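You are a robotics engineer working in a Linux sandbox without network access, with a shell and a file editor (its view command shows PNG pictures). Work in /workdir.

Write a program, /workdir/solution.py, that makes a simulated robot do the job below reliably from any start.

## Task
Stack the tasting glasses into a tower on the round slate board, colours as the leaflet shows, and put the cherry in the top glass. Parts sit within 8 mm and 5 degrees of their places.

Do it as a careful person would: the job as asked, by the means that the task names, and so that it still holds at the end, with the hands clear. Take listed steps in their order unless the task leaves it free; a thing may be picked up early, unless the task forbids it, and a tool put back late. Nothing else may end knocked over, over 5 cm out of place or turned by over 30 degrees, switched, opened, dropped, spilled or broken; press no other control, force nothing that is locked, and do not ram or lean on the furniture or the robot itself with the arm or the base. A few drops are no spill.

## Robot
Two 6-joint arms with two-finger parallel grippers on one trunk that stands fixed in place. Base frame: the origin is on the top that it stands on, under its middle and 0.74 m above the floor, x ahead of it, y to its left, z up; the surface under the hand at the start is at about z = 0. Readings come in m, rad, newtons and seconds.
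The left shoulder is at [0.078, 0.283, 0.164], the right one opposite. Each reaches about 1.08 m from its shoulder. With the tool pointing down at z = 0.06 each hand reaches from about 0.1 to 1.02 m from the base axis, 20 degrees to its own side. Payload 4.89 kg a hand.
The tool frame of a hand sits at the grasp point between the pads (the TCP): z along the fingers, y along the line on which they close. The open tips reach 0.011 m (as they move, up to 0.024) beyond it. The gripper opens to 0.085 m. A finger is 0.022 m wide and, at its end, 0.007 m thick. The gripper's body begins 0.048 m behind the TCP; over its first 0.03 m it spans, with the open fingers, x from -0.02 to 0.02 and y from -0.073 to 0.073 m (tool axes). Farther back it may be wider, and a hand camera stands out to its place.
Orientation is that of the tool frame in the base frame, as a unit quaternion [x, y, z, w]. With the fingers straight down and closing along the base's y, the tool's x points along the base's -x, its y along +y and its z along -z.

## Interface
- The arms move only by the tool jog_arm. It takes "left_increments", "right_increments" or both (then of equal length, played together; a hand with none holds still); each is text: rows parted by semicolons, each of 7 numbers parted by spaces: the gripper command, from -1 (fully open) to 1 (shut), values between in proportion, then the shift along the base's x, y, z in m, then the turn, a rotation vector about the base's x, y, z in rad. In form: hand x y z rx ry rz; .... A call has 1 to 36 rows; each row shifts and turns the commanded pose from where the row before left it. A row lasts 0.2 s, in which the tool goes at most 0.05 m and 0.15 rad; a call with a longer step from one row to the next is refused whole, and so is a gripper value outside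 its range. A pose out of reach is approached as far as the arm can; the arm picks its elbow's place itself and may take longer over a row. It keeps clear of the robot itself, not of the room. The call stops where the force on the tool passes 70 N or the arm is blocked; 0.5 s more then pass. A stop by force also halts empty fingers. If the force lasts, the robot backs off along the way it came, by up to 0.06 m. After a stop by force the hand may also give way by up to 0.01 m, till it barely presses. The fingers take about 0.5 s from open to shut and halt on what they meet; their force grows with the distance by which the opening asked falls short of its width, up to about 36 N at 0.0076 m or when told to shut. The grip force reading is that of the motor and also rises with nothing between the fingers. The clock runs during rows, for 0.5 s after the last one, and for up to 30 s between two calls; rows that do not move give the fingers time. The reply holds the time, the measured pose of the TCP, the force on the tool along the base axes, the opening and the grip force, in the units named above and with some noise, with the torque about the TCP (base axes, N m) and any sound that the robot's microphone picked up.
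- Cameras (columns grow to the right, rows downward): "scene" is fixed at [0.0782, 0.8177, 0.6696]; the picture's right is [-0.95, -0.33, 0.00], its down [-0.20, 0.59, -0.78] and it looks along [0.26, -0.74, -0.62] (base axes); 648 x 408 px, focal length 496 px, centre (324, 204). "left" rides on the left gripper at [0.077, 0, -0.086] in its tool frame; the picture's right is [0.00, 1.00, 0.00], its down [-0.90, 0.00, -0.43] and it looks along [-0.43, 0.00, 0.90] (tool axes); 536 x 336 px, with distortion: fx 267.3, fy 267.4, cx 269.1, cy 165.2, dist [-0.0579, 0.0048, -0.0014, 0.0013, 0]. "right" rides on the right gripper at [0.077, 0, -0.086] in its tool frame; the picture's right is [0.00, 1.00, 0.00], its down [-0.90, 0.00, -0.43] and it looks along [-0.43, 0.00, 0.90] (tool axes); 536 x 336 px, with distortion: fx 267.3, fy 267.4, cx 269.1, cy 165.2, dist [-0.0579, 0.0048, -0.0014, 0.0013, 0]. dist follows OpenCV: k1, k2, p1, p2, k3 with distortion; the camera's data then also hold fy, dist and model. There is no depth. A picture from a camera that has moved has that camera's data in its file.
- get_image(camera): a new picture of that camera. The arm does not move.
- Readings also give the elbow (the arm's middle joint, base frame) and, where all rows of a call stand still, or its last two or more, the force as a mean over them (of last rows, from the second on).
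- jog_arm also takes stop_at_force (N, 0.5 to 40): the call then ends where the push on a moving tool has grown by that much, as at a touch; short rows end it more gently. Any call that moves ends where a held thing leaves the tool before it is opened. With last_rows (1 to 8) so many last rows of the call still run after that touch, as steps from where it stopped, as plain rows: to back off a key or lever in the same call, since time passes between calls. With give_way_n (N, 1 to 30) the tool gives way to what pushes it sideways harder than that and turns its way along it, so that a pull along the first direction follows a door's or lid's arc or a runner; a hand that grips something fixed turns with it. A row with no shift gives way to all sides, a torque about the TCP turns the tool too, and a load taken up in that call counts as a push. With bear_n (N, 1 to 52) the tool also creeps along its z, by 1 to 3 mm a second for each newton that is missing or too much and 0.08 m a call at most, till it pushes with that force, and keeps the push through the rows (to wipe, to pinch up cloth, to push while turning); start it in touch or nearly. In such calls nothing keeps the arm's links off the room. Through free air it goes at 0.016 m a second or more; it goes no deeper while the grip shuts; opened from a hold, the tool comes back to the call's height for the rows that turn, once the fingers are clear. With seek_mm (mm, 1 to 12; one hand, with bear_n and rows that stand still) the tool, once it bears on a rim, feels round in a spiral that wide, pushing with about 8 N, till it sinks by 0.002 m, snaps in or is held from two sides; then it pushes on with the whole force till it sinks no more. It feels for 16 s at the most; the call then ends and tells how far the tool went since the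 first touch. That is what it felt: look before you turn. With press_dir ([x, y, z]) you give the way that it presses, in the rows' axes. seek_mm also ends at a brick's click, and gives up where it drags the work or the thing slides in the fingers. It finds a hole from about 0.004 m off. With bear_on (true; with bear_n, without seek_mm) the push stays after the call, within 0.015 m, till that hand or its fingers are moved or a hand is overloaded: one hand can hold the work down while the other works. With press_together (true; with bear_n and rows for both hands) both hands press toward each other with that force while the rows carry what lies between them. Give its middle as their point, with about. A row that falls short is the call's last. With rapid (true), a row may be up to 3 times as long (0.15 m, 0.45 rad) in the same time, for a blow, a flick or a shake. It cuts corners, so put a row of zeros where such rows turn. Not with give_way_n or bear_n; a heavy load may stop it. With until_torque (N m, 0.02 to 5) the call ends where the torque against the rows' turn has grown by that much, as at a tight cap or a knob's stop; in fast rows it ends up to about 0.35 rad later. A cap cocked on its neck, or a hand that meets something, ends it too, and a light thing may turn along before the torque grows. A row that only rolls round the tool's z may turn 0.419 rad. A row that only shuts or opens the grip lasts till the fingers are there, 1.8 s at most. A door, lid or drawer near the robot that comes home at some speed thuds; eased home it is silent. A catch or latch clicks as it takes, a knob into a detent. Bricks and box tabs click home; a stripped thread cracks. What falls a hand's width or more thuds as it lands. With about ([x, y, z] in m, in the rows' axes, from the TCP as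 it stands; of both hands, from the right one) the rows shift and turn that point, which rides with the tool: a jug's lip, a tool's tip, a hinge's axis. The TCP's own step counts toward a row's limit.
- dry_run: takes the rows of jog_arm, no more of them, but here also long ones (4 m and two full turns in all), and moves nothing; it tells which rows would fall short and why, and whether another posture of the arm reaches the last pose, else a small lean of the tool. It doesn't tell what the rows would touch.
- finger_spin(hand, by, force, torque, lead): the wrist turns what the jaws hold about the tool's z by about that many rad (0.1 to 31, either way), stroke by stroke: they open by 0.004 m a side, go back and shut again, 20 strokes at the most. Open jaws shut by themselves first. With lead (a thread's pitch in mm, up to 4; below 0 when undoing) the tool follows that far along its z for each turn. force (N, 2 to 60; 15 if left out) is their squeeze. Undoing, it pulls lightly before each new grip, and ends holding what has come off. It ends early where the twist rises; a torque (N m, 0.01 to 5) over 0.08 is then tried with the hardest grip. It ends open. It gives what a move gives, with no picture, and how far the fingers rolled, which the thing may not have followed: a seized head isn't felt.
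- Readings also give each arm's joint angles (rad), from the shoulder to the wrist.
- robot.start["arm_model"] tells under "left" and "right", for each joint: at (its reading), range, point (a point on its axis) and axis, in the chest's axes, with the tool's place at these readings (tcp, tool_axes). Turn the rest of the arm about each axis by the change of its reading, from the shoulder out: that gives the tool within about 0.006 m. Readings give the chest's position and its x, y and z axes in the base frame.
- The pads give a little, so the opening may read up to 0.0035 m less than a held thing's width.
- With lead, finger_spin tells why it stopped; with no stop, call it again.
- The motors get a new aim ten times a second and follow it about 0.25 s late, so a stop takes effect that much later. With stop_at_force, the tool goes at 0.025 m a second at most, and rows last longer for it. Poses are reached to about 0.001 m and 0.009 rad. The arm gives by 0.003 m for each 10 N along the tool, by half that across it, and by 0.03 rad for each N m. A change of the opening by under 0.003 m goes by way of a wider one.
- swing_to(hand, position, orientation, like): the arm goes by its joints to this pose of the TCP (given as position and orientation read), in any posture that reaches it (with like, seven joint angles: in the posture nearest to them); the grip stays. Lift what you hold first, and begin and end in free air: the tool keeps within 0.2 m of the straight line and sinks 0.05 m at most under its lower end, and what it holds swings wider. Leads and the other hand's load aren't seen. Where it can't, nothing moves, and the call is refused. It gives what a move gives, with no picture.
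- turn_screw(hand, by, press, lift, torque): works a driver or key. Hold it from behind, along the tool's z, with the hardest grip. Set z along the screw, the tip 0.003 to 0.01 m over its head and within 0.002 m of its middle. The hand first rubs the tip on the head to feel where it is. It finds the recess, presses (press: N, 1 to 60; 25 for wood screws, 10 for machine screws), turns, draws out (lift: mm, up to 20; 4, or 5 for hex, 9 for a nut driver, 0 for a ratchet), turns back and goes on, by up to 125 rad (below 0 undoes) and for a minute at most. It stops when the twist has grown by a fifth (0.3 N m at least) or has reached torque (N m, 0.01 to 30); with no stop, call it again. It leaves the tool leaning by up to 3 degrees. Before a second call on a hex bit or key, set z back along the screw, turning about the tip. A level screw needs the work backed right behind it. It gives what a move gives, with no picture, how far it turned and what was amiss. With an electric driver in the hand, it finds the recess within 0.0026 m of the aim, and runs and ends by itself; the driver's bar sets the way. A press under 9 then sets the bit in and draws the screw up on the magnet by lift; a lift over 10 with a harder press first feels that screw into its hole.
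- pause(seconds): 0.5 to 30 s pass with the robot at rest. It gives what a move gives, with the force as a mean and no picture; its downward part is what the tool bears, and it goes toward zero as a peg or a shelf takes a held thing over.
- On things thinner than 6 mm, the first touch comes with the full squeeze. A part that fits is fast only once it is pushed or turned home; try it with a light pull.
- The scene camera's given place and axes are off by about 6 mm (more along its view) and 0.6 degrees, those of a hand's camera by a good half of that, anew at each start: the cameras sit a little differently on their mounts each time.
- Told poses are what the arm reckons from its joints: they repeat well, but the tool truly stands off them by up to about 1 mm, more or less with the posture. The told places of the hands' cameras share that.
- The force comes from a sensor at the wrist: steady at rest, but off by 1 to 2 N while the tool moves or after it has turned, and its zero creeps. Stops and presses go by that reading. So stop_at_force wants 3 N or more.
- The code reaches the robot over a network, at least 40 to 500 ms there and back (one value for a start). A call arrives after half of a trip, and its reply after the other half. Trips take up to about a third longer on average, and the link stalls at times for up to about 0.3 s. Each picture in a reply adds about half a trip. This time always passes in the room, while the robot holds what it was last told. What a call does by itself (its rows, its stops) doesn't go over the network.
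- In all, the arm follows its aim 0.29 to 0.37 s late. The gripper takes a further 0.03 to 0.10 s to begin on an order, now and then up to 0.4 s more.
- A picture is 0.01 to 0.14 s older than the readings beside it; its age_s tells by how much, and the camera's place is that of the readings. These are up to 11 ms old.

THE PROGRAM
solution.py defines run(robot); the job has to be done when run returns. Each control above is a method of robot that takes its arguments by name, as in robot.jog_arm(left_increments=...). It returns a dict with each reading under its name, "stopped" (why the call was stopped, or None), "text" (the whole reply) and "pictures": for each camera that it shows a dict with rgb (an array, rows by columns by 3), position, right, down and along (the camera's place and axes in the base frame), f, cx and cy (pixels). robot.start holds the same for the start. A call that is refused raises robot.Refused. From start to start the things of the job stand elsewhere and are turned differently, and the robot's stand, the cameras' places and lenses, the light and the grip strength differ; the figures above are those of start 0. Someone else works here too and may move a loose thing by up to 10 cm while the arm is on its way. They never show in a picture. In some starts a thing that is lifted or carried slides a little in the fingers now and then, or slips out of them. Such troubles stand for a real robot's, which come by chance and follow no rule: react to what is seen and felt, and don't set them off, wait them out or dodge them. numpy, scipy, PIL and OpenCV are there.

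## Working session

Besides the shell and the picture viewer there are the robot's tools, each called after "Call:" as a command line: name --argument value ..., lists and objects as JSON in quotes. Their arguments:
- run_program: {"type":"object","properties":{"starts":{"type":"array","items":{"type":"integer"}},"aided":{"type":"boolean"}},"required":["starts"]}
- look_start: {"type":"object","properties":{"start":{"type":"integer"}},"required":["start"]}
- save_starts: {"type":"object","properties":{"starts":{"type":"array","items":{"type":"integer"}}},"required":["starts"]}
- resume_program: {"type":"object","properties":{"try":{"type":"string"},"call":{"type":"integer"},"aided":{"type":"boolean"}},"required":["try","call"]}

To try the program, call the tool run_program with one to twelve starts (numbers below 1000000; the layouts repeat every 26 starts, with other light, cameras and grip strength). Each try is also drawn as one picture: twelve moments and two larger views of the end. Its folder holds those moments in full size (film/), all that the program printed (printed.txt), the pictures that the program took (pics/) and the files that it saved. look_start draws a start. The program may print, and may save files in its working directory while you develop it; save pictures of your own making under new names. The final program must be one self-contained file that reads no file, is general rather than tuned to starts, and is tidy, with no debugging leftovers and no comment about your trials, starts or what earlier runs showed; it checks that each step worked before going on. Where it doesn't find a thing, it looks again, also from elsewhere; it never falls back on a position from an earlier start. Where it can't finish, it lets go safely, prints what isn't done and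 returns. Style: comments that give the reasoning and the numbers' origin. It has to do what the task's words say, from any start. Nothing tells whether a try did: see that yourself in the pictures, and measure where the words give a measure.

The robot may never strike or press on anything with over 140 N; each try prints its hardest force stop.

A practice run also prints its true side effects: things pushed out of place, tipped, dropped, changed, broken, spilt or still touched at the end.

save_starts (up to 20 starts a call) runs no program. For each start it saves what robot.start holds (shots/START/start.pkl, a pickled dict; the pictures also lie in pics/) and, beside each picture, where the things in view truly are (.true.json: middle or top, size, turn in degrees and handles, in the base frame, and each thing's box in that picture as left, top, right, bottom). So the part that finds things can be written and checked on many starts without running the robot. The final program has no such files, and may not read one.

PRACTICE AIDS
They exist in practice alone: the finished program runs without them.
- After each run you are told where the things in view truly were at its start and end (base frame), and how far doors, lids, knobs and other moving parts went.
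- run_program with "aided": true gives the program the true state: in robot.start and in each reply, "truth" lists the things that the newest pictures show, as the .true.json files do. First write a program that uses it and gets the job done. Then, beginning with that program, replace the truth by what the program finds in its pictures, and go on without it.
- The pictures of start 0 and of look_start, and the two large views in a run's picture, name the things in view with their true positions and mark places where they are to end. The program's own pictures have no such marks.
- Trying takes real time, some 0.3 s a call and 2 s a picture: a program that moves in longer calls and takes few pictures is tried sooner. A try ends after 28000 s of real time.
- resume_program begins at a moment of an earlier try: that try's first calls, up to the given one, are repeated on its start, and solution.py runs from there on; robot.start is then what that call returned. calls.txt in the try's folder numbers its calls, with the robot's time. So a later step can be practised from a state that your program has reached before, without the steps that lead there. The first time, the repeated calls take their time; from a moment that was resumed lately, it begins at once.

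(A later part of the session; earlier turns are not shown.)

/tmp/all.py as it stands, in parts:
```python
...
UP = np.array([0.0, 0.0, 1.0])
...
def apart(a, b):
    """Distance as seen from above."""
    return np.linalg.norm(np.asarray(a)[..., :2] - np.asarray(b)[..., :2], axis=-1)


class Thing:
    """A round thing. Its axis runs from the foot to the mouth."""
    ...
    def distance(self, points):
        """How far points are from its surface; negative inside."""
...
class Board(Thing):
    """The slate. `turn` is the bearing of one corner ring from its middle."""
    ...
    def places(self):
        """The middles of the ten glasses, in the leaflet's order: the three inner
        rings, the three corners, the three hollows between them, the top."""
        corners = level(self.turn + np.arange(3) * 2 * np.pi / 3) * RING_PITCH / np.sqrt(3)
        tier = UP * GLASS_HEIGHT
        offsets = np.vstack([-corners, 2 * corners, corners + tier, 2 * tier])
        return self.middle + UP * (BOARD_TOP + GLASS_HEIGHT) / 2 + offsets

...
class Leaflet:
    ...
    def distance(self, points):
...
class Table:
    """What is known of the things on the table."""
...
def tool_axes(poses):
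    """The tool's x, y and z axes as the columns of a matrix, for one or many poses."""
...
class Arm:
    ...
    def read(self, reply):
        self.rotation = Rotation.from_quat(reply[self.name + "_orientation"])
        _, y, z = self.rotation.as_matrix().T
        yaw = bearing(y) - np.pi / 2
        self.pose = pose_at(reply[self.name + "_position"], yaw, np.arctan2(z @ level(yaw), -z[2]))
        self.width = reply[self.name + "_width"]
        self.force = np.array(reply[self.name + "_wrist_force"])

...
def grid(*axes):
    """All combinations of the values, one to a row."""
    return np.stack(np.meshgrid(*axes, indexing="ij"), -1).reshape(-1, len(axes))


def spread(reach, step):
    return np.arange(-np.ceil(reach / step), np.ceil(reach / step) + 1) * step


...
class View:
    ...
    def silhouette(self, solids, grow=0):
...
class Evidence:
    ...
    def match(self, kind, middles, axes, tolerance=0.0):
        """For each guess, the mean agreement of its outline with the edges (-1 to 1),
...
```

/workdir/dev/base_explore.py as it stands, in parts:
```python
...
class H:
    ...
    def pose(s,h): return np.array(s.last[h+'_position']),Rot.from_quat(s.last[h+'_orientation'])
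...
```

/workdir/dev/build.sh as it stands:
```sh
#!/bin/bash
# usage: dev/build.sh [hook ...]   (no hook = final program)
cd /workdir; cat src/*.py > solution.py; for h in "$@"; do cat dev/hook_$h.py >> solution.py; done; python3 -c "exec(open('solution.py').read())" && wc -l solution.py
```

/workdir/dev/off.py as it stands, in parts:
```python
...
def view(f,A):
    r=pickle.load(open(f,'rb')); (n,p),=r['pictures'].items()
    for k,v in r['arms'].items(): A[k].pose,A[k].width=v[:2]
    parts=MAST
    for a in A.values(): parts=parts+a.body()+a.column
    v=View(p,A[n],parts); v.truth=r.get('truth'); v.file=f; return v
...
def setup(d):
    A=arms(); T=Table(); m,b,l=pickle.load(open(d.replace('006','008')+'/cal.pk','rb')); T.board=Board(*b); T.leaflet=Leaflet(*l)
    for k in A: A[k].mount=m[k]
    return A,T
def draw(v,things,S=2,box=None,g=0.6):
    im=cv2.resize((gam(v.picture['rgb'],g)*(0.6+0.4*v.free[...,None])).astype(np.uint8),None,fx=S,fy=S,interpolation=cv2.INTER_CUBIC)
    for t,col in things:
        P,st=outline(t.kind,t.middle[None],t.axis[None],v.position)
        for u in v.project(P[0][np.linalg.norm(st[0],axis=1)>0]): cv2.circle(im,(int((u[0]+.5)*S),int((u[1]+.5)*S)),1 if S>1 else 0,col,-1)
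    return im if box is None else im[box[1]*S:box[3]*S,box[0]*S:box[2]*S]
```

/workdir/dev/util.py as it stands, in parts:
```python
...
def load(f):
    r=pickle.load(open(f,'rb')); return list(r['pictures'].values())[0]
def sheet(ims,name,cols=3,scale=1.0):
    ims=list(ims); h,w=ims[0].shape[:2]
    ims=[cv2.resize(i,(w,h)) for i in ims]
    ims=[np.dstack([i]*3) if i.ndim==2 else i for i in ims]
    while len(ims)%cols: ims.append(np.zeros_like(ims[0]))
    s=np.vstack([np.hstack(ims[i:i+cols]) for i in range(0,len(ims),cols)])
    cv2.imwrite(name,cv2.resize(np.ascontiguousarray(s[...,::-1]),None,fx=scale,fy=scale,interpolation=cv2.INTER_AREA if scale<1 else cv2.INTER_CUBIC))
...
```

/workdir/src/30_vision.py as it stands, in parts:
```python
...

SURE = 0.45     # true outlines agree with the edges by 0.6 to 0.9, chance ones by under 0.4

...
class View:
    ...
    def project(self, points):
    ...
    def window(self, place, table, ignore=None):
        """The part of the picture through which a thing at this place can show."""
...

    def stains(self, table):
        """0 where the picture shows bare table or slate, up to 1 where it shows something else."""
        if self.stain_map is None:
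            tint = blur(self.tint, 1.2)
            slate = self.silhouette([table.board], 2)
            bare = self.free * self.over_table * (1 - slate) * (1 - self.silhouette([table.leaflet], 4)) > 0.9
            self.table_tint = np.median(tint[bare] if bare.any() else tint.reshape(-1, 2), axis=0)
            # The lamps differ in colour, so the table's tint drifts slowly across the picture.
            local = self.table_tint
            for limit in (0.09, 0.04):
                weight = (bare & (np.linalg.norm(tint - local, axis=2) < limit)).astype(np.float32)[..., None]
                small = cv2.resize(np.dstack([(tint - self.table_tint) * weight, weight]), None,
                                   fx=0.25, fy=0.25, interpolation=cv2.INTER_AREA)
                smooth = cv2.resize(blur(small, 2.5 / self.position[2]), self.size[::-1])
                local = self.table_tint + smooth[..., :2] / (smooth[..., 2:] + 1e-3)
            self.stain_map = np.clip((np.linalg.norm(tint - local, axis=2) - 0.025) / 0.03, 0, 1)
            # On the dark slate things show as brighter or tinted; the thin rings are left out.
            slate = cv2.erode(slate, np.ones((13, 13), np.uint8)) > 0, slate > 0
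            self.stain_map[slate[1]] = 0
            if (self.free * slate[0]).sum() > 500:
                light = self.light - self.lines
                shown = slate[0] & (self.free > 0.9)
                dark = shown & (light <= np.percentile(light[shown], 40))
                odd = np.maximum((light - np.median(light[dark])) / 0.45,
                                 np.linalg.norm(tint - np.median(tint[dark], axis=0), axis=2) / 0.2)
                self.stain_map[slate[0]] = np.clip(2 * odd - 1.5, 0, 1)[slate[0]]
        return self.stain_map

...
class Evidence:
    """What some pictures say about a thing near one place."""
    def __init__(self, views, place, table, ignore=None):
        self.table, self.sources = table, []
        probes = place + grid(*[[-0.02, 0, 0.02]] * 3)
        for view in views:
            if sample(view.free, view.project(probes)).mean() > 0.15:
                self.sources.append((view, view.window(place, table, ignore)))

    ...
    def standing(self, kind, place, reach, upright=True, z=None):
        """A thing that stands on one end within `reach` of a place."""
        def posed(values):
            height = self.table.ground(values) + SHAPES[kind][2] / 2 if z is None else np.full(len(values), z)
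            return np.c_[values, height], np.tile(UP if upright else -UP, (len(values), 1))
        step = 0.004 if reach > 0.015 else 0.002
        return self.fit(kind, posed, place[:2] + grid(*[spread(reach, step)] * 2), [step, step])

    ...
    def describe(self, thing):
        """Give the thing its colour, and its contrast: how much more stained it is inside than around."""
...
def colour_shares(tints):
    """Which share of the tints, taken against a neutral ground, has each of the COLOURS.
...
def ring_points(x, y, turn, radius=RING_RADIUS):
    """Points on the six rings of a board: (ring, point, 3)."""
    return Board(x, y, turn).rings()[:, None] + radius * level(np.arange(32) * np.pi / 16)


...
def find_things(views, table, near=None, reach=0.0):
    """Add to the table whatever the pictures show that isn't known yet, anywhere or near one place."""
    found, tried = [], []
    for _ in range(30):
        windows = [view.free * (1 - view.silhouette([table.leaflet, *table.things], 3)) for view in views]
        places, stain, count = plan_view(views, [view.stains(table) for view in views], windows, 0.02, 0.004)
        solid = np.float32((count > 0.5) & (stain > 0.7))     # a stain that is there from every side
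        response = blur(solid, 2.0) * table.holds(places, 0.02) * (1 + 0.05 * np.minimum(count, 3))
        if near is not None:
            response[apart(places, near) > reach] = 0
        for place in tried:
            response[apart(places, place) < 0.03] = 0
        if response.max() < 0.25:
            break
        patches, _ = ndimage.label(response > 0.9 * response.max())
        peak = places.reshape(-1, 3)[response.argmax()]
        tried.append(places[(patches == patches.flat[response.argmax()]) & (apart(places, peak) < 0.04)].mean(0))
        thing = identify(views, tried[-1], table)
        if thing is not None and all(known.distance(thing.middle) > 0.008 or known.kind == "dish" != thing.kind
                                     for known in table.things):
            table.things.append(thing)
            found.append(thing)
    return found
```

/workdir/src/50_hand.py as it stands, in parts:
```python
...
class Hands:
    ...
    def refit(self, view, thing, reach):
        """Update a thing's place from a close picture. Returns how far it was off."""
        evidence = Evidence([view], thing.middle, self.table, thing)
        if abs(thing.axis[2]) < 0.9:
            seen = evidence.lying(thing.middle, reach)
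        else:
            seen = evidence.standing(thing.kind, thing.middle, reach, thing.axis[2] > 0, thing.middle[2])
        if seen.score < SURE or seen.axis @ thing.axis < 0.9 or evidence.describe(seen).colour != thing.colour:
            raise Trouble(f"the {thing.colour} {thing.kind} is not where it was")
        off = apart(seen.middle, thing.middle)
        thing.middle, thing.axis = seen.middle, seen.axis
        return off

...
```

View /workdir/my/a.jpg

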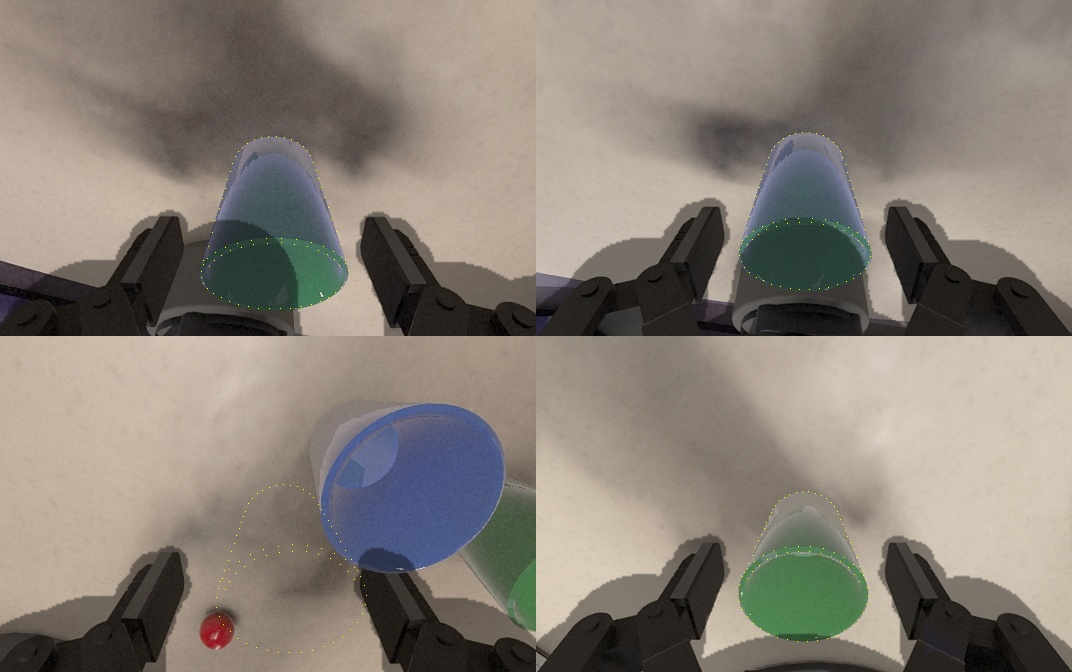

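```bash
cd /workdir && python3 - <<'E'
import re
def sub(f,a,b):
    s=open(f).read(); assert s.count(a)==1,(f,a,s.count(a)); open(f,'w').write(s.replace(a,b))
sub('src/50_hand.py',"if seen.score < SURE or seen.axis @ thing.axis < 0.9 or evidence.describe(seen).colour != thing.colour:","if seen.score < SURE or seen.axis @ thing.axis < 0.9:")
sub('src/30_vision.py','''    def stains(self, table):''','''    def off_rings(self, board):
        """0 along the rings painted on the slate, which look just like the foot of a clear glass."""
        mask = np.ones(self.size, np.uint8)
        for ring in ring_points(*board.middle[:2], board.turn) if board is not None else []:
            depth = ((ring - self.position) @ self.axes[:, 2]).min()
            if depth > 0.02:    # the paint is 2 mm wide, and its edges blur over 2 pixels more on each side
                cv2.polylines(mask, [self.project(ring).round().astype(np.int32)], True, 0,
                              int(4 + 0.002 * self.focal[0] / depth))
        return mask

    def stains(self, table):''')
sub('src/30_vision.py',"self.sources.append((view, view.window(place, table, ignore)))","self.sources.append((view, view.window(place, table, ignore) * view.off_rings(table.board)))")
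sub('src/30_vision.py',"""        if near is not None:
            response[apart(places, near) > reach] = 0""","""        response[table.leaflet.distance(places) < 0] = 0
        if near is not None:
            response[apart(places, near) > reach] = 0""")
E
cat > dev/ed.py <<'E'
def sub(f,a,b):
    f='/workdir/src/'+[x for x in __import__('os').listdir('/workdir/src') if x.startswith(str(f))][0] if isinstance(f,int) else f
    s=open(f).read(); assert s.count(a)==1,(f,a,s.count(a)); open(f,'w').write(s.replace(a,b))
E
cat > dev/t1.py <<'E'
exec(open('dev/off.py').read())
d='runs/010_start1'; A,T=setup(d); ims=[]
fs=sorted(glob.glob(d+'/p*.pkl')); P=T.board.places()
T.things=[Thing('glass',P[0])]
vs=[view(f,A) for f in fs if 130<int(f[-7:-4])<=140]
for i in range(6):
    e=Evidence(vs,P[i],T,T.things[0] if i==0 else None); t=e.describe(e.standing('glass',P[i],.012)); print(i,t.score,t.seen,t.fill,t.contrast)
v=view(d+'/p119.pkl',A)
print([(t.middle,t.score,t.fill,t.contrast) for t in find_things([v],T,P[2],.07)])
for w in (v,vs[0],vs[1]):
    ims+= [(draw(w,[],1)*(0.5+0.5*w.off_rings(T.board)[...,None])).astype(np.uint8),(w.stains(T)*255).astype(np.uint8)]
vs=[view(f,A) for f in fs[-4:]]; T.things=[Thing('glass',p) for p in P]
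for i in range(10):
    e=Evidence(vs,P[i],T,T.things[i]); t=e.describe(e.standing('glass',P[i],.012,z=P[i,2])); print(i,t.middle,t.score,t.seen,t.fill,t.contrast,colour_shares(t.tints))
sheet(ims,'my/a.jpg',2)
E
python3 dev/t1.py; head -5 runs/010_start1/calls.txt | cut -c1-200; cat runs/010_start1/printed.txt
```

```text
0 0.9307783829958423 2.4419761754448537 0.9999797 0.9658446
1 0.18200894591977998 2.4920842874726565 0.0 -0.046153847
2 0.23394925377056483 2.1451388995592993 0.0 -0.11111111
3 0.20003069128105114 2.4266047218461666 0.0 0.0
4 0.187617368146545 2.9150701334697646 0.0 -0.0045277397
5 0.23653405077225761 2.6433910973169246 0.0 -0.0021600428
[(array([0.3609, 0.1379, 0.039 ]), np.float64(0.658839735377017), np.float32(0.86256987), np.float32(0.41242376))]
0 [0.3046 0.1055 0.039 ] 0.748519838136184 0.523787690132406 1.0 0.39464533 [0.9767 0.0233 0.     0.    ]
1 [0.3593 0.0734 0.039 ] 0.7985176457171734 0.6854030263888635 1.0 0.6923077 [0.9796 0.0204 0.     0.    ]
2 [0.3581 0.1391 0.039 ] 0.7856446153613353 0.6092326713908534 1.0 0.61904764 [0.9412 0.0588 0.     0.    ]
3 [0.4107 0.1057 0.039 ] 0.844564479469263 1.3217769585823143 0.99996495 0.80708885 [0. 1. 0. 0.]
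4 [0.3049 0.1693 0.039 ] 0.8150757066070398 1.0323080707463188 0.9864051 0.52004224 [0. 1. 0. 0.]
5 [0.3013 0.0458 0.039 ] 0.8005360031587611 1.4630007269227834 0.922831 0.59644574 [0. 1. 0. 0.]
6 [0.3749 0.1078 0.099 ] 0.7719102985903007 1.4425928402309633 0.97619843 0.44063014 [0.0227 0.3636 0.6136 0.    ]
7 [0.3211 0.139  0.099 ] 0.8148297592994291 1.3655221524529155 0.8991458 0.46736562 [0.0156 0.3594 0.625  0.    ]
8 [0.32   0.0757 0.099 ] 0.8416151461817685 1.8252726124263268 0.8750524 0.4208588 [0.0128 0.359  0.6282 0.    ]
9 [0.3392 0.1072 0.159 ] 0.874073081248013 3.1553317907773293 0.892863 0.43958446 [0.     0.2459 0.     0.7541]
1 1.5 s jog_arm
2 3.0 s jog_arm
3 3.5 s dry_run
4 3.7 s dry_run
5 6.6 s jog_arm
```

View /workdir/my/a.jpg

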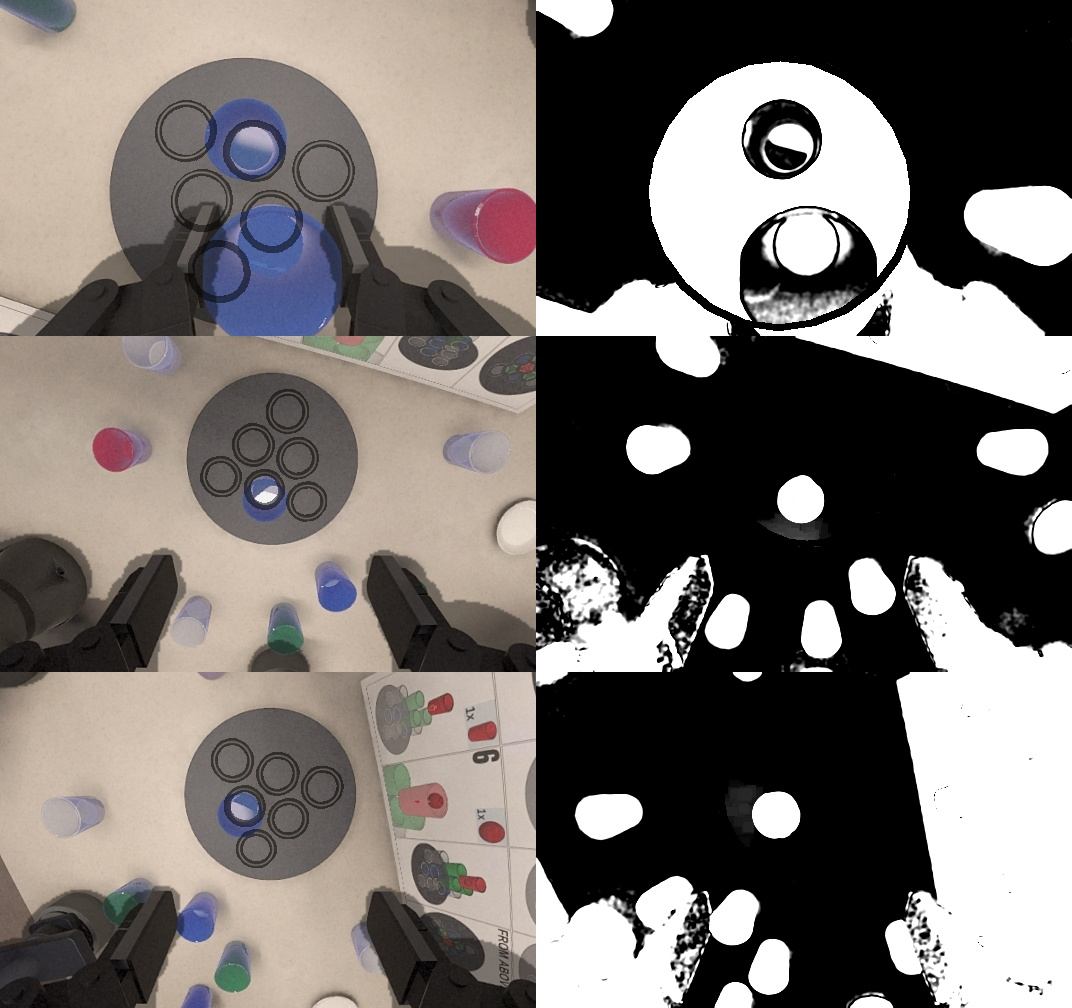

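```bash
cd /workdir && python3 - <<'E'
exec(open('dev/ed.py').read())
sub(30,'''            slate = cv2.erode(slate, np.ones((13, 13), np.uint8)) > 0, slate > 0
            self.stain_map[slate[1]] = 0
            if (self.free * slate[0]).sum() > 500:
                light = self.light - self.lines
                shown = slate[0] & (self.free > 0.9)
                dark = shown & (light <= np.percentile(light[shown], 40))
''','''            self.stain_map[slate > 0] = 0
            slate = cv2.erode(slate, np.ones((13, 13), np.uint8)) > 0
            grey = (slate & (self.free > 0.9) & (self.silhouette(table.things) == 0)
                    & (np.linalg.norm(tint - self.table_tint, axis=2) < 0.45))
            if grey.sum() > 500:
                light = self.light - self.lines
                dark = grey & (light <= np.percentile(light[grey], 70))
''')
sub(30,"self.stain_map[slate[0]] = np.clip(2 * odd - 1.5, 0, 1)[slate[0]]","self.stain_map[slate] = np.clip(2 * odd - 1.5, 0, 1)[slate]")
sub(30,"SURE = 0.45 ","SURE = 0.5  ")
E
cat > dev/sum.sh <<'E'
#!/bin/bash
# compact summary of run folders with this prefix
for d in $(ls -d /workdir/runs/$1*); do echo "== $(basename $d)"; grep -E "STOP|Looking again|Not done|tower stands|Traceback|Error|could not|calibrate . False|colours None" $d/log.txt | cut -c1-150 | uniq -c | sed 's/^ *//' | head -${2:-14}
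awk '/found/{for(i=1;i<=NF;i++) if($i ~ /^s0/){v=substr($i,2)+0; if(v<0.64) print "  weak:" $0}}' $d/log.txt | head -5
tail -13 $d/log.txt | awk '/stand [0-9]/{printf "%s(%s) ", $NF, $(NF-3)} END{print ""}'; done
E
chmod +x dev/sum.sh; dev/build.sh log
```

```text
1803 solution.py
```

Call:
run_program --starts '[0,2,5,15,21,7]'

```text
start 0: the program ran to its end; ended at 569 s after 344 calls; force stops 0; side effects: none; picture: runs/011_start0/film.png
truly, at the start (base frame, m): round slate board middle [0.318, 0.092, 0.005], turned -93.0 degrees; blue tasting glass middle [0.422, 0.454, 0.03], turned 90.0 degrees; blue tasting glass middle [0.156, -0.095, 0.03], turned -86.0 degrees; blue tasting glass middle [0.254, 0.319, 0.03], turned -73.0 degrees; clear tasting glass middle [0.13, 0.009, 0.03], turned 33.0 degrees; clear tasting glass middle [0.345, 0.271, 0.03], turned -95.0 degrees; clear tasting glass middle [0.15, -0.264, 0.03], turned -5.0 degrees; green tasting glass middle [0.269, -0.161, 0.03], turned 24.0 degrees; green tasting glass middle [0.27, 0.396, 0.03], turned -1.0 degrees; green tasting glass middle [0.409, -0.109, 0.03], turned 16.0 degrees; red tasting glass middle [0.202, 0.407, 0.03], turned 0.0 degrees; cocktail cherry middle [0.254, -0.367, 0.01], turned -101.0 degrees; leaflet middle [0.59, 0.09, 0.133], turned -89.0 degrees; cherry dish middle [0.35, -0.28, 0.006], turned -90.0 degrees
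truly, at the end (base frame, m): round slate board middle [0.318, 0.092, 0.005], turned -93.0 degrees; blue tasting glass middle [0.34, 0.121, 0.039], turned 90.0 degrees; blue tasting glass middle [0.333, 0.061, 0.039], turned -71.0 degrees; blue tasting glass middle [0.283, 0.094, 0.039], turned -73.0 degrees; clear tasting glass middle [0.279, 0.031, 0.039], turned 48.0 degrees; clear tasting glass middle [0.287, 0.156, 0.039], turned -94.0 degrees; clear tasting glass middle [0.39, 0.088, 0.039], turned 70.0 degrees; green tasting glass middle [0.299, 0.063, 0.099], turned 24.0 degrees; green tasting glass middle [0.302, 0.124, 0.099], turned -1.0 degrees; green tasting glass middle [0.352, 0.089, 0.099], turned 16.0 degrees; red tasting glass middle [0.319, 0.091, 0.159], turned 0.0 degrees

start 2: the program ran to its end; ended at 1654 s after 1025 calls; force stops 0; side effects: tower red is still touched; picture: runs/011_start2/film.png
truly, at the start (base frame, m): round slate board middle [0.275, 0.027, 0.005], turned -82.0 degrees; blue tasting glass middle [0.148, 0.238, 0.03], turned -71.0 degrees; blue tasting glass middle [0.351, 0.297, 0.03], turned -17.0 degrees; clear tasting glass middle [0.326, -0.191, 0.03], turned -88.0 degrees; clear tasting glass middle [0.268, 0.237, 0.03], turned 7.0 degrees; clear tasting glass middle [0.226, -0.314, 0.03], turned 38.0 degrees; green tasting glass middle [0.437, -0.162, 0.03], turned 41.0 degrees; green tasting glass middle [0.461, 0.379, 0.03], turned 69.0 degrees; green tasting glass middle [0.436, -0.25, 0.03], turned -21.0 degrees; red tasting glass middle [0.225, 0.395, 0.03], turned -171.0 degrees; cocktail cherry middle [0.179, -0.156, 0.01], turned -121.0 degrees; leaflet middle [0.594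, -0.077, 0.133], turned -90.0 degrees; cherry dish middle [0.35, -0.38, 0.006], turned -90.0 degrees
truly, at the end (base frame, m): round slate board middle [0.275, 0.027, 0.005], turned -82.0 degrees; blue tasting glass middle [0.24, 0.021, 0.039], turned -86.0 degrees; blue tasting glass middle [0.296, -0.002, 0.039], turned -144.0 degrees; blue tasting glass middle [0.288, 0.06, 0.039], turned -18.0 degrees; clear tasting glass middle [0.345, 0.037, 0.039], turned -87.0 degrees; clear tasting glass middle [0.229, 0.083, 0.039], turned 10.0 degrees; green tasting glass middle [0.31, 0.032, 0.099], turned 41.0 degrees; green tasting glass middle [0.251, 0.055, 0.099], turned 73.0 degrees; green tasting glass middle [0.26, -0.007, 0.099], turned -22.0 degrees; red tasting glass middle [0.301, 0.22, 0.11], turned -175.0 degrees; leaflet middle [0.594, -0.077, 0.133], turned -90.0 degrees; cherry dish middle [0.35, -0.38, 0.006], turned -90.0 degrees

start 5: the program ran to its end; ended at 679 s after 348 calls; force stops 0; side effects: none; picture: runs/011_start5/film.png
truly, at the start (base frame, m): round slate board middle [0.289, 0.045, 0.005], turned 177.0 degrees; blue tasting glass middle [0.346, 0.46, 0.03], turned -169.0 degrees; blue tasting glass middle [0.235, -0.215, 0.03], turned -169.0 degrees; clear tasting glass middle [0.413, -0.357, 0.03], turned -58.0 degrees; clear tasting glass middle [0.378, 0.316, 0.03], turned -64.0 degrees; clear tasting glass middle [0.167, -0.344, 0.03], turned -28.0 degrees; green tasting glass middle [0.247, -0.13, 0.03], turned -94.0 degrees; green tasting glass middle [0.165, 0.255, 0.03], turned 16.0 degrees; green tasting glass middle [0.063, -0.162, 0.03], turned -37.0 degrees; red tasting glass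 middle [0.081, 0.124, 0.03], turned -99.0 degrees; cocktail cherry middle [0.257, -0.452, 0.01], turned 93.0 degrees; leaflet middle [0.549, -0.03, 0.133], turned -91.0 degrees; cherry dish middle [0.3, -0.33, 0.006], turned -90.0 degrees
truly, at the end (base frame, m): round slate board middle [0.289, 0.045, 0.005], turned 176.0 degrees; blue tasting glass middle [0.319, 0.025, 0.039], turned -169.0 degrees; blue tasting glass middle [0.256, 0.03, 0.039], turned -169.0 degrees; blue tasting glass middle [0.292, 0.081, 0.039], turned 51.0 degrees; clear tasting glass middle [0.284, -0.026, 0.039], turned -58.0 degrees; clear tasting glass middle [0.353, 0.076, 0.039], turned -67.0 degrees; clear tasting glass middle [0.23, 0.084, 0.039], turned 122.0 degrees; green tasting glass middle [0.287, 0.008, 0.099], turned -94.0 degrees; green tasting glass middle [0.321, 0.061, 0.099], turned -14.0 degrees; green tasting glass middle [0.259, 0.065, 0.099], turned -36.0 degrees; red tasting glass middle [0.289, 0.045, 0.159], turned -99.0 degrees; cocktail cherry middle [0.293, 0.041, 0.149], turned 93.0 degrees

start 15: the program ran to its end; ended at 784 s after 528 calls; force stops 0; side effects: none; picture: runs/011_start15/film.png
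truly, at the start (base frame, m): round slate board middle [0.174, 0.168, 0.005], turned 2.0 degrees; blue tasting glass middle [0.466, 0.503, 0.03], turned 145.0 degrees; blue tasting glass middle [0.458, -0.143, 0.03], turned 106.0 degrees; blue tasting glass middle [0.352, 0.155, 0.03], turned -44.0 degrees; clear tasting glass middle [0.254, 0.409, 0.03], turned 178.0 degrees; clear tasting glass middle [0.211, -0.295, 0.03], turned 173.0 degrees; green tasting glass middle [0.284, -0.048, 0.03], turned 51.0 degrees; green tasting glass middle [0.498, 0.367, 0.03], turned -138.0 degrees; green tasting glass middle [0.367, -0.118, 0.03], turned -168.0 degrees; red tasting glass middle [0.406, 0.044, 0.03], turned 45.0 degrees; cocktail cherry middle [0.409, -0.053, 0.01], turned 4.0 degrees; leaflet middle [0.611, 0.086, 0.133], turned -91.0 degrees; cherry dish middle [0.35, -0.28, 0.006], turned -90.0 degrees
truly, at the end (base frame, m): round slate board middle [0.174, 0.168, 0.005], turned 2.0 degrees; blue tasting glass middle [0.141, 0.185, 0.039], turned 144.0 degrees; blue tasting glass middle [0.175, 0.133, 0.039], turned 90.0 degrees; blue tasting glass middle [0.203, 0.187, 0.039], turned -44.0 degrees; clear tasting glass middle [0.113, 0.13, 0.039], turned 30.0 degrees; clear tasting glass middle [0.17, 0.239, 0.039], turned 88.0 degrees; clear tasting glass middle [0.238, 0.137, 0.039], turned -66.0 degrees; green tasting glass middle [0.284, -0.048, 0.03], turned 51.0 degrees; green tasting glass middle [0.172, 0.204, 0.099], turned -138.0 degrees; green tasting glass middle [0.367, -0.118, 0.03], turned -168.0 degrees; red tasting glass middle [0.406, 0.044, 0.03], turned 45.0 degrees; cocktail cherry middle [0.409, -0.053, 0.01], turned 4.0 degrees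; leaflet middle [0.611, 0.086, 0.133], turned -91.0 degrees; cherry dish middle [0.35, -0.28, 0.006], turned -90.0 degrees

start 21: the program ran to its end; ended at 580 s after 413 calls; force stops 0; side effects: none; picture: runs/011_start21/film.png
truly, at the start (base frame, m): round slate board middle [0.195, 0.107, 0.005], turned 180.0 degrees; blue tasting glass middle [0.369, 0.261, 0.03], turned -170.0 degrees; blue tasting glass middle [0.215, -0.071, 0.03], turned -176.0 degrees; clear tasting glass middle [0.203, -0.247, 0.03], turned -121.0 degrees; clear tasting glass middle [0.355, -0.169, 0.03], turned -102.0 degrees; green tasting glass middle [0.459, -0.077, 0.03], turned 57.0 degrees; green tasting glass middle [0.35, 0.362, 0.03], turned -28.0 degrees; green tasting glass middle [0.36, 0.09, 0.03], turned 104.0 degrees; cocktail cherry middle [0.256, -0.163, 0.01], turned 114.0 degrees; leaflet middle [0.594, 0.213, 0.133], turned -88.0 degrees; cherry dish middle [0.35, -0.28, 0.006], turned -90.0 degrees
truly, at the end (base frame, m): round slate board middle [0.195, 0.107, 0.005], turned 180.0 degrees; blue tasting glass middle [0.165, 0.09, 0.039], turned -176.0 degrees; blue tasting glass middle [0.196, 0.144, 0.039], turned -129.0 degrees; clear tasting glass middle [0.196, 0.034, 0.039], turned -106.0 degrees; clear tasting glass middle [0.134, 0.143, 0.039], turned -44.0 degrees; green tasting glass middle [0.197, 0.072, 0.099], turned 57.0 degrees; green tasting glass middle [0.164, 0.126, 0.099], turned -28.0 degrees; green tasting glass middle [0.225, 0.126, 0.099], turned 103.0 degrees; red tasting glass middle [0.193, 0.107, 0.159], turned -3.0 degrees; cocktail cherry middle [0.197, 0.113, 0.149], turned 111.0 degrees

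start 7: the program ran to its end; ended at 652 s after 387 calls; force stops 0; side effects: none; picture: runs/011_start7/film.png
truly, at the start (base frame, m): round slate board middle [0.247, -0.038, 0.005], turned -87.0 degrees; blue tasting glass middle [0.283, 0.317, 0.03], turned -8.0 degrees; blue tasting glass middle [0.281, -0.483, 0.03], turned -158.0 degrees; blue tasting glass middle [0.288, 0.427, 0.03], turned 46.0 degrees; clear tasting glass middle [0.408, -0.209, 0.03], turned -7.0 degrees; clear tasting glass middle [0.429, 0.361, 0.03], turned 78.0 degrees; clear tasting glass middle [0.184, -0.215, 0.03], turned 114.0 degrees; green tasting glass middle [0.309, -0.272, 0.03], turned -105.0 degrees; green tasting glass middle [0.2, 0.166, 0.03], turned -163.0 degrees; green tasting glass middle [0.207, -0.333, 0.03], turned -75.0 degrees; red tasting glass middle [0.289, 0.167, 0.03], turned -4.0 degrees; cocktail cherry middle [0.487, -0.277, 0.01], turned -29.0 degrees; leaflet middle [0.602, -0.009, 0.133], turned -94.0 degrees; cherry dish middle [0.35, -0.38, 0.006], turned -90.0 degrees
truly, at the end (base frame, m): round slate board middle [0.247, -0.038, 0.005], turned -87.0 degrees; blue tasting glass middle [0.264, -0.006, 0.039], turned 22.0 degrees; blue tasting glass middle [0.267, -0.067, 0.039], turned 141.0 degrees; blue tasting glass middle [0.211, -0.04, 0.039], turned 41.0 degrees; clear tasting glass middle [0.319, -0.032, 0.039], turned -7.0 degrees; clear tasting glass middle [0.21, 0.023, 0.039], turned 86.0 degrees; green tasting glass middle [0.282, -0.035, 0.099], turned -105.0 degrees; green tasting glass middle [0.227, -0.007, 0.099], turned -168.0 degrees; red tasting glass middle [0.248, -0.037, 0.159],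 turned -3.0 degrees; cocktail cherry middle [0.255, -0.04, 0.148], turned -88.0 degrees; cherry dish middle [0.35, -0.38, 0.006], turned -90.0 degrees
```

```bash
cd /workdir; dev/sum.sh 011
```

```text
== 011_start0
1 The tower stands, with the cherry in the top glass.
0.9(s0.89) 1.8(s0.85) 1.5(s0.86) 0.3(s0.86) 0.9(s0.83) 1.6(s0.80) 0.7(s0.82) 0.0(s0.87) 3.8(s0.83) 0.8(s0.81) 
== 011_start15
30 Looking again: no free way for the left arm
1 Not done: too much went wrong. 7 of 10 glasses are in place, and the cherry is not seen in the top glass.
1 The hands could not be drawn right back: no free way for the left arm

== 011_start2
30 Looking again: the glass finds no footing where it should
1 Not done: too much went wrong. 9 of 10 glasses are in place, and the cherry is not seen in the top glass.
1 The hands could not be drawn right back: the glass finds no footing where it should
  weak:  found 83 glass/clear [ 0.2253 -0.3138  0.03  ] ax[0. 0. 1.] s0.62 n5.3

== 011_start21
1   STOP 293 dry_run 433.8  ["left hand would fall short: row 14, 15 (row 14: the arm would meet the robot's body; short by 0.014 m and 0.0 rad; no clea
1   STOP 297 dry_run 433.8  ["left hand would fall short: row 11, 12 (row 11: the arm would meet the robot's body; short by 0.015 m and 0.0 rad; no clea
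1   STOP 304 dry_run 437.9  ["right hand would fall short: row 20, 21 (row 20: the arm would meet the robot's body; short by 0.03 m and 0.0 rad; no clea
1   STOP 311 dry_run 440.5  ["right hand would fall short: row 17, 18 (row 17: the arm would meet the robot's body; short by 0.028 m and 0.0 rad; no cle
1   STOP 315 dry_run 440.5  ["right hand would fall short: row 15, 16 (row 15: the arm would meet the robot's body; short by 0.022 m and 0.0 rad; no cle
1   STOP 319 dry_run 440.5  ["right hand would fall short: row 17 (row 17: the arm would meet the robot's body; short by 0.04 m and 0.0 rad; no clear po
1   STOP 331 jog_arm 454.9 stopped in row 2 (left hand): the arm was blocked (hand on the robot's body); th ["left hand out of reach, approached as far 
1 Looking again: the left arm was stopped: stopped in row 2 (left hand): the arm was blocked (hand on the robot's body); the commanded pose is now the m
1 The tower stands, with the cherry in the top glass.
2.3(s0.89) 1.8(s0.82) 1.5(s0.80) 1.7(s0.78) 1.8(s0.78) 0.6(s0.78) 1.3(s0.78) 3.8(s0.80) 4.1(s0.78) 1.3(s0.79) 
== 011_start5
1 The tower stands, with the cherry in the top glass.
  weak:  found 80 glass/clear [0.3784 0.3151 0.03  ] ax[0. 0. 1.] s0.60 n5.0
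0.2(s0.87) 1.3(s0.85) 0.5(s0.82) 0.9(s0.83) 1.1(s0.79) 1.0(s0.83) 0.8(s0.81) 2.0(s0.84) 0.4(s0.77) 1.5(s0.85) 
== 011_start7
1   STOP 321 jog_arm 551.7 stopped in row 12 (right hand): the held thing left the tool; the commanded pose ['heard: thud']
1 Looking again: the cherry is not in the right hand
1 The tower stands, with the cherry in the top glass.
0.3(s0.86) 2.8(s0.78) 0.5(s0.80) 0.3(s0.81) 1.3(s0.81) 2.7(s0.82) 0.8(s0.83) 2.8(s0.82) 2.3(s0.82) 1.5(s0.79) 
```

```bash
cd /workdir && grep -n -B8 -A12 -m1 "no footing" runs/011_start2/log.txt | cut -c1-220; echo; grep -B22 -A3 -m1 "no free way" runs/011_start15/log.txt | cut -c1-220; echo;  grep -B14 -A3 -m1 "Looking" runs/011_start21/log.txt | cut -c1-330; grep -B8 -A8 -m1 "Looking" runs/011_start7/log.txt | cut -c1-200
```

```text
93-  refit 300 2.4
94-  fingers 0.04 0.0512 [ 0.2176  0.3995  0.0503 -0.5163 -0.7451] [-1.   1.1  0.9]
95-  load 307 glass/red [-0.0364  0.      0.0369] ax[ 0.68  0.   -0.74] s0.00 n0.0 0.72 0.0512
96-  fit 307 board/None [0.2746 0.0283 0.0045] ax[0. 0. 1.] s0.62 n0.3 1.5
97-  load 312 glass/red [-0.0381  0.      0.0405] ax[ 0.68 -0.   -0.73] s0.00 n0.0 0.74 0.0512
98-  load 317 glass/red [-0.0354  0.      0.0368] ax[ 0.68 -0.   -0.73] s0.00 n0.0 0.74 0.0512
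99-  load 322 glass/red [-0.0351  0.      0.0361] ax[ 0.69  0.   -0.72] s0.00 n0.0 0.73 0.0512
100-  load 327 glass/red [-0.0345  0.      0.0356] ax[ 0.69  0.   -0.72] s0.00 n0.0 0.74 0.0512
101:Looking again: the glass finds no footing where it should
102-  load 335 glass/red [-0.0618  0.      0.0555] ax[ 0.69  0.   -0.72] s0.00 n0.0 0.83 0.0512
103-  load 340 glass/red [-0.0655  0.      0.059 ] ax[ 0.69  0.   -0.72] s0.00 n0.0 0.83 0.0512
104-  load 345 glass/red [-0.0661  0.      0.0597] ax[ 0.69  0.   -0.72] s0.00 n0.0 0.83 0.0512
105-  load 350 glass/red [-0.0663  0.      0.0595] ax[ 0.69 -0.   -0.72] s0.00 n0.0 0.84 0.0512
106-Looking again: the glass finds no footing where it should
107-  load 359 glass/red [-0.0663  0.      0.0595] ax[ 0.69 -0.   -0.72] s0.00 n0.0 0.83 0.0512
108-  load 364 glass/red [-0.0663  0.      0.0595] ax[ 0.69 -0.   -0.72] s0.00 n0.0 0.83 0.0512
109-  load 369 glass/red [-0.0674  0.      0.0606] ax[ 0.69 -0.   -0.72] s0.00 n0.0 0.84 0.0512
110-  load 374 glass/red [-0.0674  0.      0.0606] ax[ 0.69 -0.   -0.72] s0.00 n0.0 0.84 0.0512
111-Looking again: the glass finds no footing where it should
112-  load 383 glass/red [-0.0674  0.      0.0606] ax[ 0.69 -0.   -0.72] s0.00 n0.0 0.83 0.0512
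113-  load 388 glass/red [-0.0686  0.      0.0615] ax[ 0.69 -0.   -0.72] s0.00 n0.0 0.84 0.0512

  refit 180 0.4
  fingers 0.04 0.0517 [ 0.1729 -0.098   0.0467  0.5264 -0.0005] [-0.5  0.1  0.9]
  load 186 glass/clear [-0.0004  0.      0.017 ] ax[ 0.01 -0.   -1.  ] s0.00 n0.0 0.72 0.0517
  fit 186 board/None [0.1734 0.1694 0.0045] ax[0. 0. 1.] s0.81 n0.7 0.6
  fingers 0.064 0.064 [ 0.113   0.1304  0.0555  0.5283 -0.0019] [-0.1 -0.4  0. ]
  stand 193 4 glass/clear [0.1121 0.1308 0.039 ] ax[0. 0. 1.] s0.77 n0.7 off 1.3
reach 201 319.6 glass/clear [0.2537 0.4091 0.03  ] ax[0. 0. 1.] s0.79 n6.1 ('left', array([3.14, 0.25]), array([0.17 , 0.244, 0.056, 1.571, 0.25 ]))
  refit 202 1.1
  refit 204 0.6
  fingers 0.04 0.0512 [ 0.2507  0.4082  0.0484 -3.1376  0.2487] [ 0.3 -0.9  1.2]
  load 210 glass/clear [0.0071 0.     0.0169] ax[-0.24  0.   -0.97] s0.00 n0.0 0.66 0.0512
  fit 210 board/None [0.1739 0.1659 0.0045] ax[0. 0. 1.] s0.70 n0.4 3.0
  fingers 0.064 0.0644 [ 0.1703  0.2427  0.0574 -4.7083  0.2454] [ 0.5  0.4 -0.2]
  stand 217 3 glass/clear [0.1703 0.2391 0.039 ] ax[0. 0. 1.] s0.75 n0.7 off 1.3
reach 222 352.6 glass/green [0.4978 0.3677 0.03  ] ax[0. 0. 1.] s0.89 n4.4 ('left', array([1.57, 0.  ]), array([0.172, 0.205, 0.116, 1.571, 0.   ]))
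  refit 223 2.8
  refit 225 1.5
  fingers 0.04 0.0512 [ 0.497   0.365   0.0464 -4.7096  0.    ] [0.5 0.7 0. ]
  load 231 glass/green [-0.0019  0.      0.0184] ax[-0. -0. -1.] s0.00 n0.0 0.66 0.0512
  fit 231 board/None [0.1734 0.1681 0.0045] ax[0. 0. 1.] s0.73 n0.5 0.8
  fingers 0.064 0.0644 [0.1717 0.2029 0.1154 1.5651 0.0014] [ 0.7 -0.1  0.1]
  stand 238 6 glass/green [0.1715 0.2049 0.099 ] ax[0. 0. 1.] s0.78 n0.8 off 0.6
Looking again: no free way for the left arm
survey 2 (1, array([ 0.2844, -0.0475,  0.03  ]), 0.2) call 248 t 393.2
  found 248 glass/red [0.4057 0.0452 0.03  ] ax[0. 0. 1.] s0.87 n2.0
  found 248 glass/green [ 0.2843 -0.0467  0.03  ] ax[0. 0. 1.] s0.90 n2.0

  fingers 0.064 0.0644 [ 0.1958  0.0738  0.1167 -1.5708  0.0028] [-0.5  0.5 -0.2]
  stand 286 8 glass/green [0.197  0.0714 0.099 ] ax[0. 0. 1.] s0.78 n0.8 off 1.8
  STOP 293 dry_run 433.8  ["left hand would fall short: row 14, 15 (row 14: the arm would meet the robot's body; short by 0.014 m and 0.0 rad; no clear posture reaches the last pose from h"]
  STOP 297 dry_run 433.8  ["left hand would fall short: row 11, 12 (row 11: the arm would meet the robot's body; short by 0.015 m and 0.0 rad; no clear posture reaches the last pose from h"]
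  STOP 304 dry_run 437.9  ["right hand would fall short: row 20, 21 (row 20: the arm would meet the robot's body; short by 0.03 m and 0.0 rad; no clear posture reaches the last pose from h"]
  STOP 311 dry_run 440.5  ["right hand would fall short: row 17, 18 (row 17: the arm would meet the robot's body; short by 0.028 m and 0.0 rad; no clear posture reaches the last pose from "]
  STOP 315 dry_run 440.5  ["right hand would fall short: row 15, 16 (row 15: the arm would meet the robot's body; short by 0.022 m and 0.0 rad; no clear posture reaches the last pose from "]
  STOP 319 dry_run 440.5  ["right hand would fall short: row 17 (row 17: the arm would meet the robot's body; short by 0.04 m and 0.0 rad; no clear posture reaches the last pose from here)"]
reach 319 440.5 glass/red [0.1882 0.4585 0.03  ] ax[0. 0. 1.] s0.82 n5.6 None
reach 324 445.4 glass/red [0.1882 0.4585 0.03  ] ax[0. 0. 1.] s0.82 n5.6 ('left', array([ 0.  , -0.75]), array([ 0.351,  0.46 ,  0.05 ,  0.   , -0.75 ]))
  refit 325 1.6
  refit 327 2.0
  fingers 0.04 0.0512 [ 0.1813  0.4578  0.0508  0.0033 -0.7517] [1.5 1.2 2.4]
  STOP 331 jog_arm 454.9 stopped in row 2 (left hand): the arm was blocked (hand on the robot's body); th ["left hand out of reach, approached as far as the arm can: row 2 (row 2: the arm would meet the robot's body; short by 0.011 m and 0.0 rad)"]
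Looking again: the left arm was stopped: stopped in row 2 (left hand): the arm was blocked (hand on the robot's body); the commanded pose is now the measured one
  fingers 0.064 0.0648 [ 0.352   0.4603  0.0507  0.0052 -0.7517] [-0.6  0.2  0. ]
survey 3 (1, array([0.1882, 0.4585, 0.03  ]), 0.2) call 350 t 484.7
  found 350 glass/red [0.3592 0.4592 0.03  ] ax[0. 0. 1.] s0.87 n2.9
  stand 305 9 glass/red [ 0.2481 -0.0362  0.159 ] ax[0. 0. 1.] s0.78 n0.8 off 1.5
reach 313 536.4 cherry/red [ 0.4875 -0.2755  0.01  ] ax[0. 0. 1.] s0.94 n6.1 ('right', array([0., 0.]), array([ 0.248, -0.036,  0.215,  0.   ,  0.   ]))
  fit 314 cherry/None [ 0.487  -0.2767  0.01  ] ax[0. 0. 1.] s0.86 n1.0 1.3
  refit 314 1.3
  fit 316 cherry/None [ 0.4873 -0.2765  0.01  ] ax[0. 0. 1.] s0.84 n1.0 0.4
  refit 316 0.4
  fingers 0.016 0.0228 [ 0.4874 -0.2772  0.0259 -0.     -0.002 ] [-0.7  0.4  0.4]
  STOP 321 jog_arm 551.7 stopped in row 12 (right hand): the held thing left the tool; the commanded pose ['heard: thud']
Looking again: the cherry is not in the right hand
  fit 333 board/None [ 0.2478 -0.0377  0.0045] ax[0. 0. 1.] s0.92 n3.8 0.6
  stand 333 9 glass/red [ 0.2481 -0.0372  0.159 ] ax[0. 0. 1.] s0.85 n2.6 off 0.8
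  stand 333 8 glass/green [ 0.2331 -0.0665  0.099 ] ax[0. 0. 1.] s0.80 n1.7 off 3.5
  stand 333 7 glass/green [ 0.2279 -0.0063  0.099 ] ax[0. 0. 1.] s0.81 n1.6 off 1.3
  stand 333 6 glass/green [ 0.2823 -0.0353  0.099 ] ax[0. 0. 1.] s0.79 n1.6 off 0.8
  stand 333 5 glass/clear [ 0.216  -0.1012  0.039 ] ax[0. 0. 1.] s0.80 n1.7 off 0.8
  stand 333 4 glass/clear [0.2104 0.0231 0.039 ] ax[0. 0. 1.] s0.81 n1.6 off 2.6
  stand 333 3 glass/clear [ 0.3188 -0.0322  0.039 ] ax[0. 0. 1.] s0.80 n1.4 off 1.0
```

View /workdir/runs/011_start15/film.png

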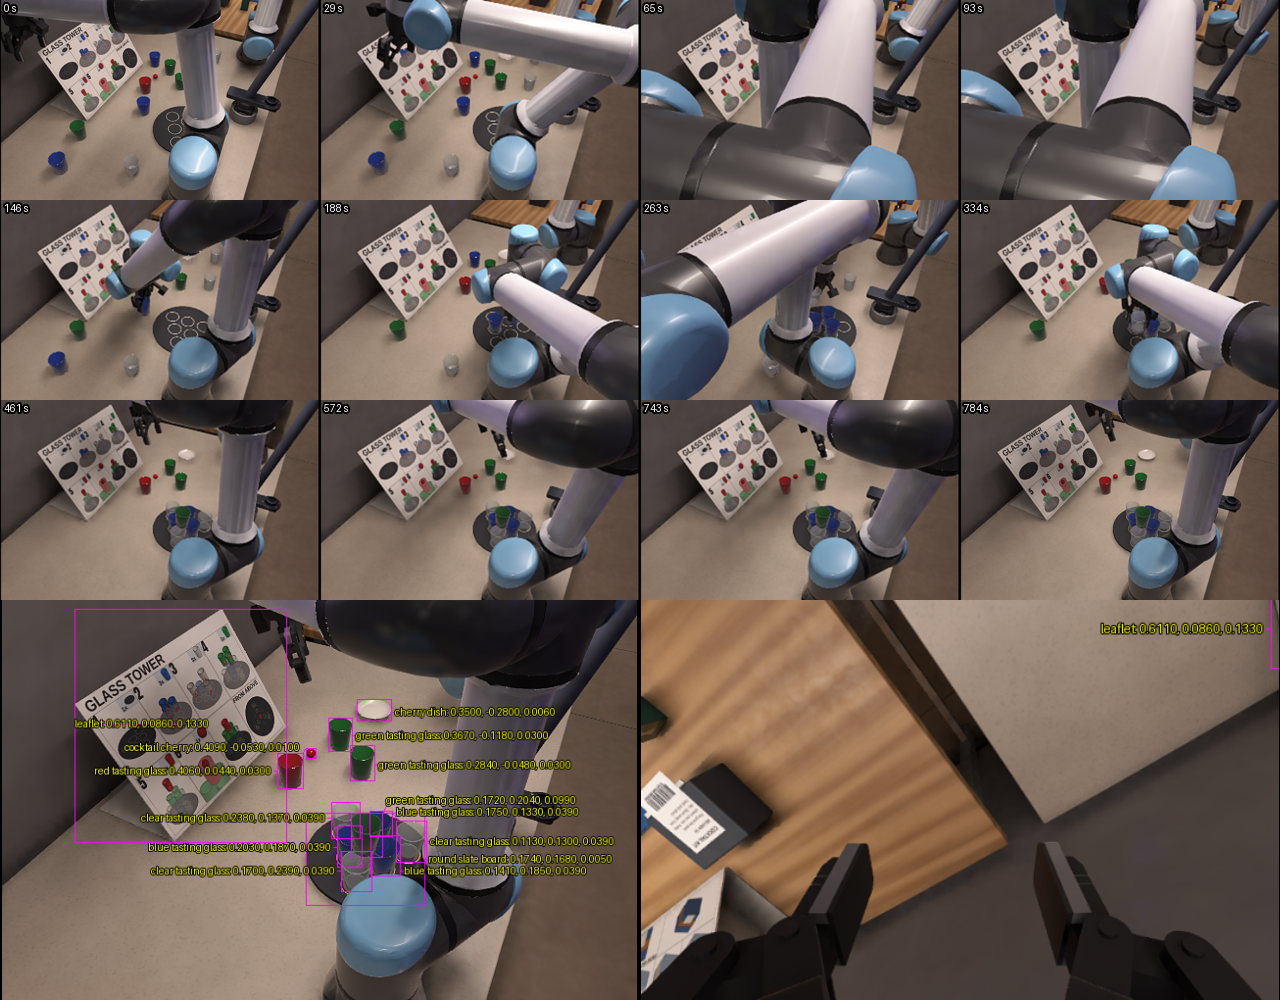

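```bash
cd /workdir && cat > dev/t1.py <<'E'
exec(open('dev/off.py').read())
d='runs/011_start2'; A,T=setup(d); ims=[]
v=view(d+'/p307.pkl',A); tool=tool_axes(v.pose)
m=v.pose[:3]-0.013*tool[:,2]-UP*.03
e=Evidence([v],v.pose[:3]-.02*UP,Table())
print([(int(z*1000),round(e.match('glass',m+UP*z+grid(spread(.004,.001),spread(.004,.001),[0]),np.tile(UP,(81,1)))[0].max(),2)) for z in np.arange(.006,-.036,-.002)])
ims.append(draw(v,[(Thing('glass',m),(255,255,0))],1))
d='runs/011_start21'; A,T=setup(d)
for n in (325,327): ims.append(draw(view(f'{d}/p{n}.pkl',A),[],1))
sheet(ims,'my/a.jpg',3)
import json
for s in range(26):
    for t in [t for f in glob.glob(f'shots/{s}/**/*.true.json',recursive=True) for t in (lambda j: j if isinstance(j,list) else j['things'])(json.load(open(f)))]:
        if 'board' in t['name']:
            b=Board(*t['middle'][:2],np.radians(t.get('turn',t.get('turn_deg',0))+90)); print(s,min(apart(b.places()[6:9],a.base).min() for a in A.values()).round(3),end='; '); break
E
python3 dev/t1.py; ls runs/011_start21/film; sed -n 325,334p runs/011_start21/calls.txt
```

```text
[(6, np.float64(0.59)), (4, np.float64(0.61)), (2, np.float64(0.64)), (0, np.float64(0.64)), (-2, np.float64(0.62)), (-4, np.float64(0.6)), (-6, np.float64(0.57)), (-8, np.float64(0.55)), (-10, np.float64(0.56)), (-12, np.float64(0.54)), (-14, np.float64(0.53)), (-16, np.float64(0.54)), (-18, np.float64(0.56)), (-20, np.float64(0.56)), (-22, np.float64(0.57)), (-24, np.float64(0.55)), (-26, np.float64(0.56)), (-28, np.float64(0.57)), (-30, np.float64(0.58)), (-32, np.float64(0.58)), (-34, np.float64(0.59))]
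00_0s.png
01_27s.png
02_49s.png
03_77s.png
04_106s.png
05_142s.png
06_195s.png
07_250s.png
08_313s.png
09_387s.png
10_483s.png
11_580s.png
325 445.4 s get_image
326 450.4 s jog_arm
327 450.5 s get_image
328 451.8 s jog_arm
329 452.9 s jog_arm
330 453.9 s jog_arm
331 454.9 s jog_arm
332 457.0 s jog_arm
333 457.1 s dry_run
334 457.2 s dry_runTraceback (most recent call last):
  File "/workdir/dev/t1.py", line 15, in <module>
    b=Board(*t['middle'][:2],np.radians(t.get('turn',t.get('turn_deg',0))+90)); print(s,min(apart(b.places()[6:9],a.base).min() for a in A.values()).round(3),end='; '); break
             ~^^^^^^^^^^
KeyError: 'middle'
```

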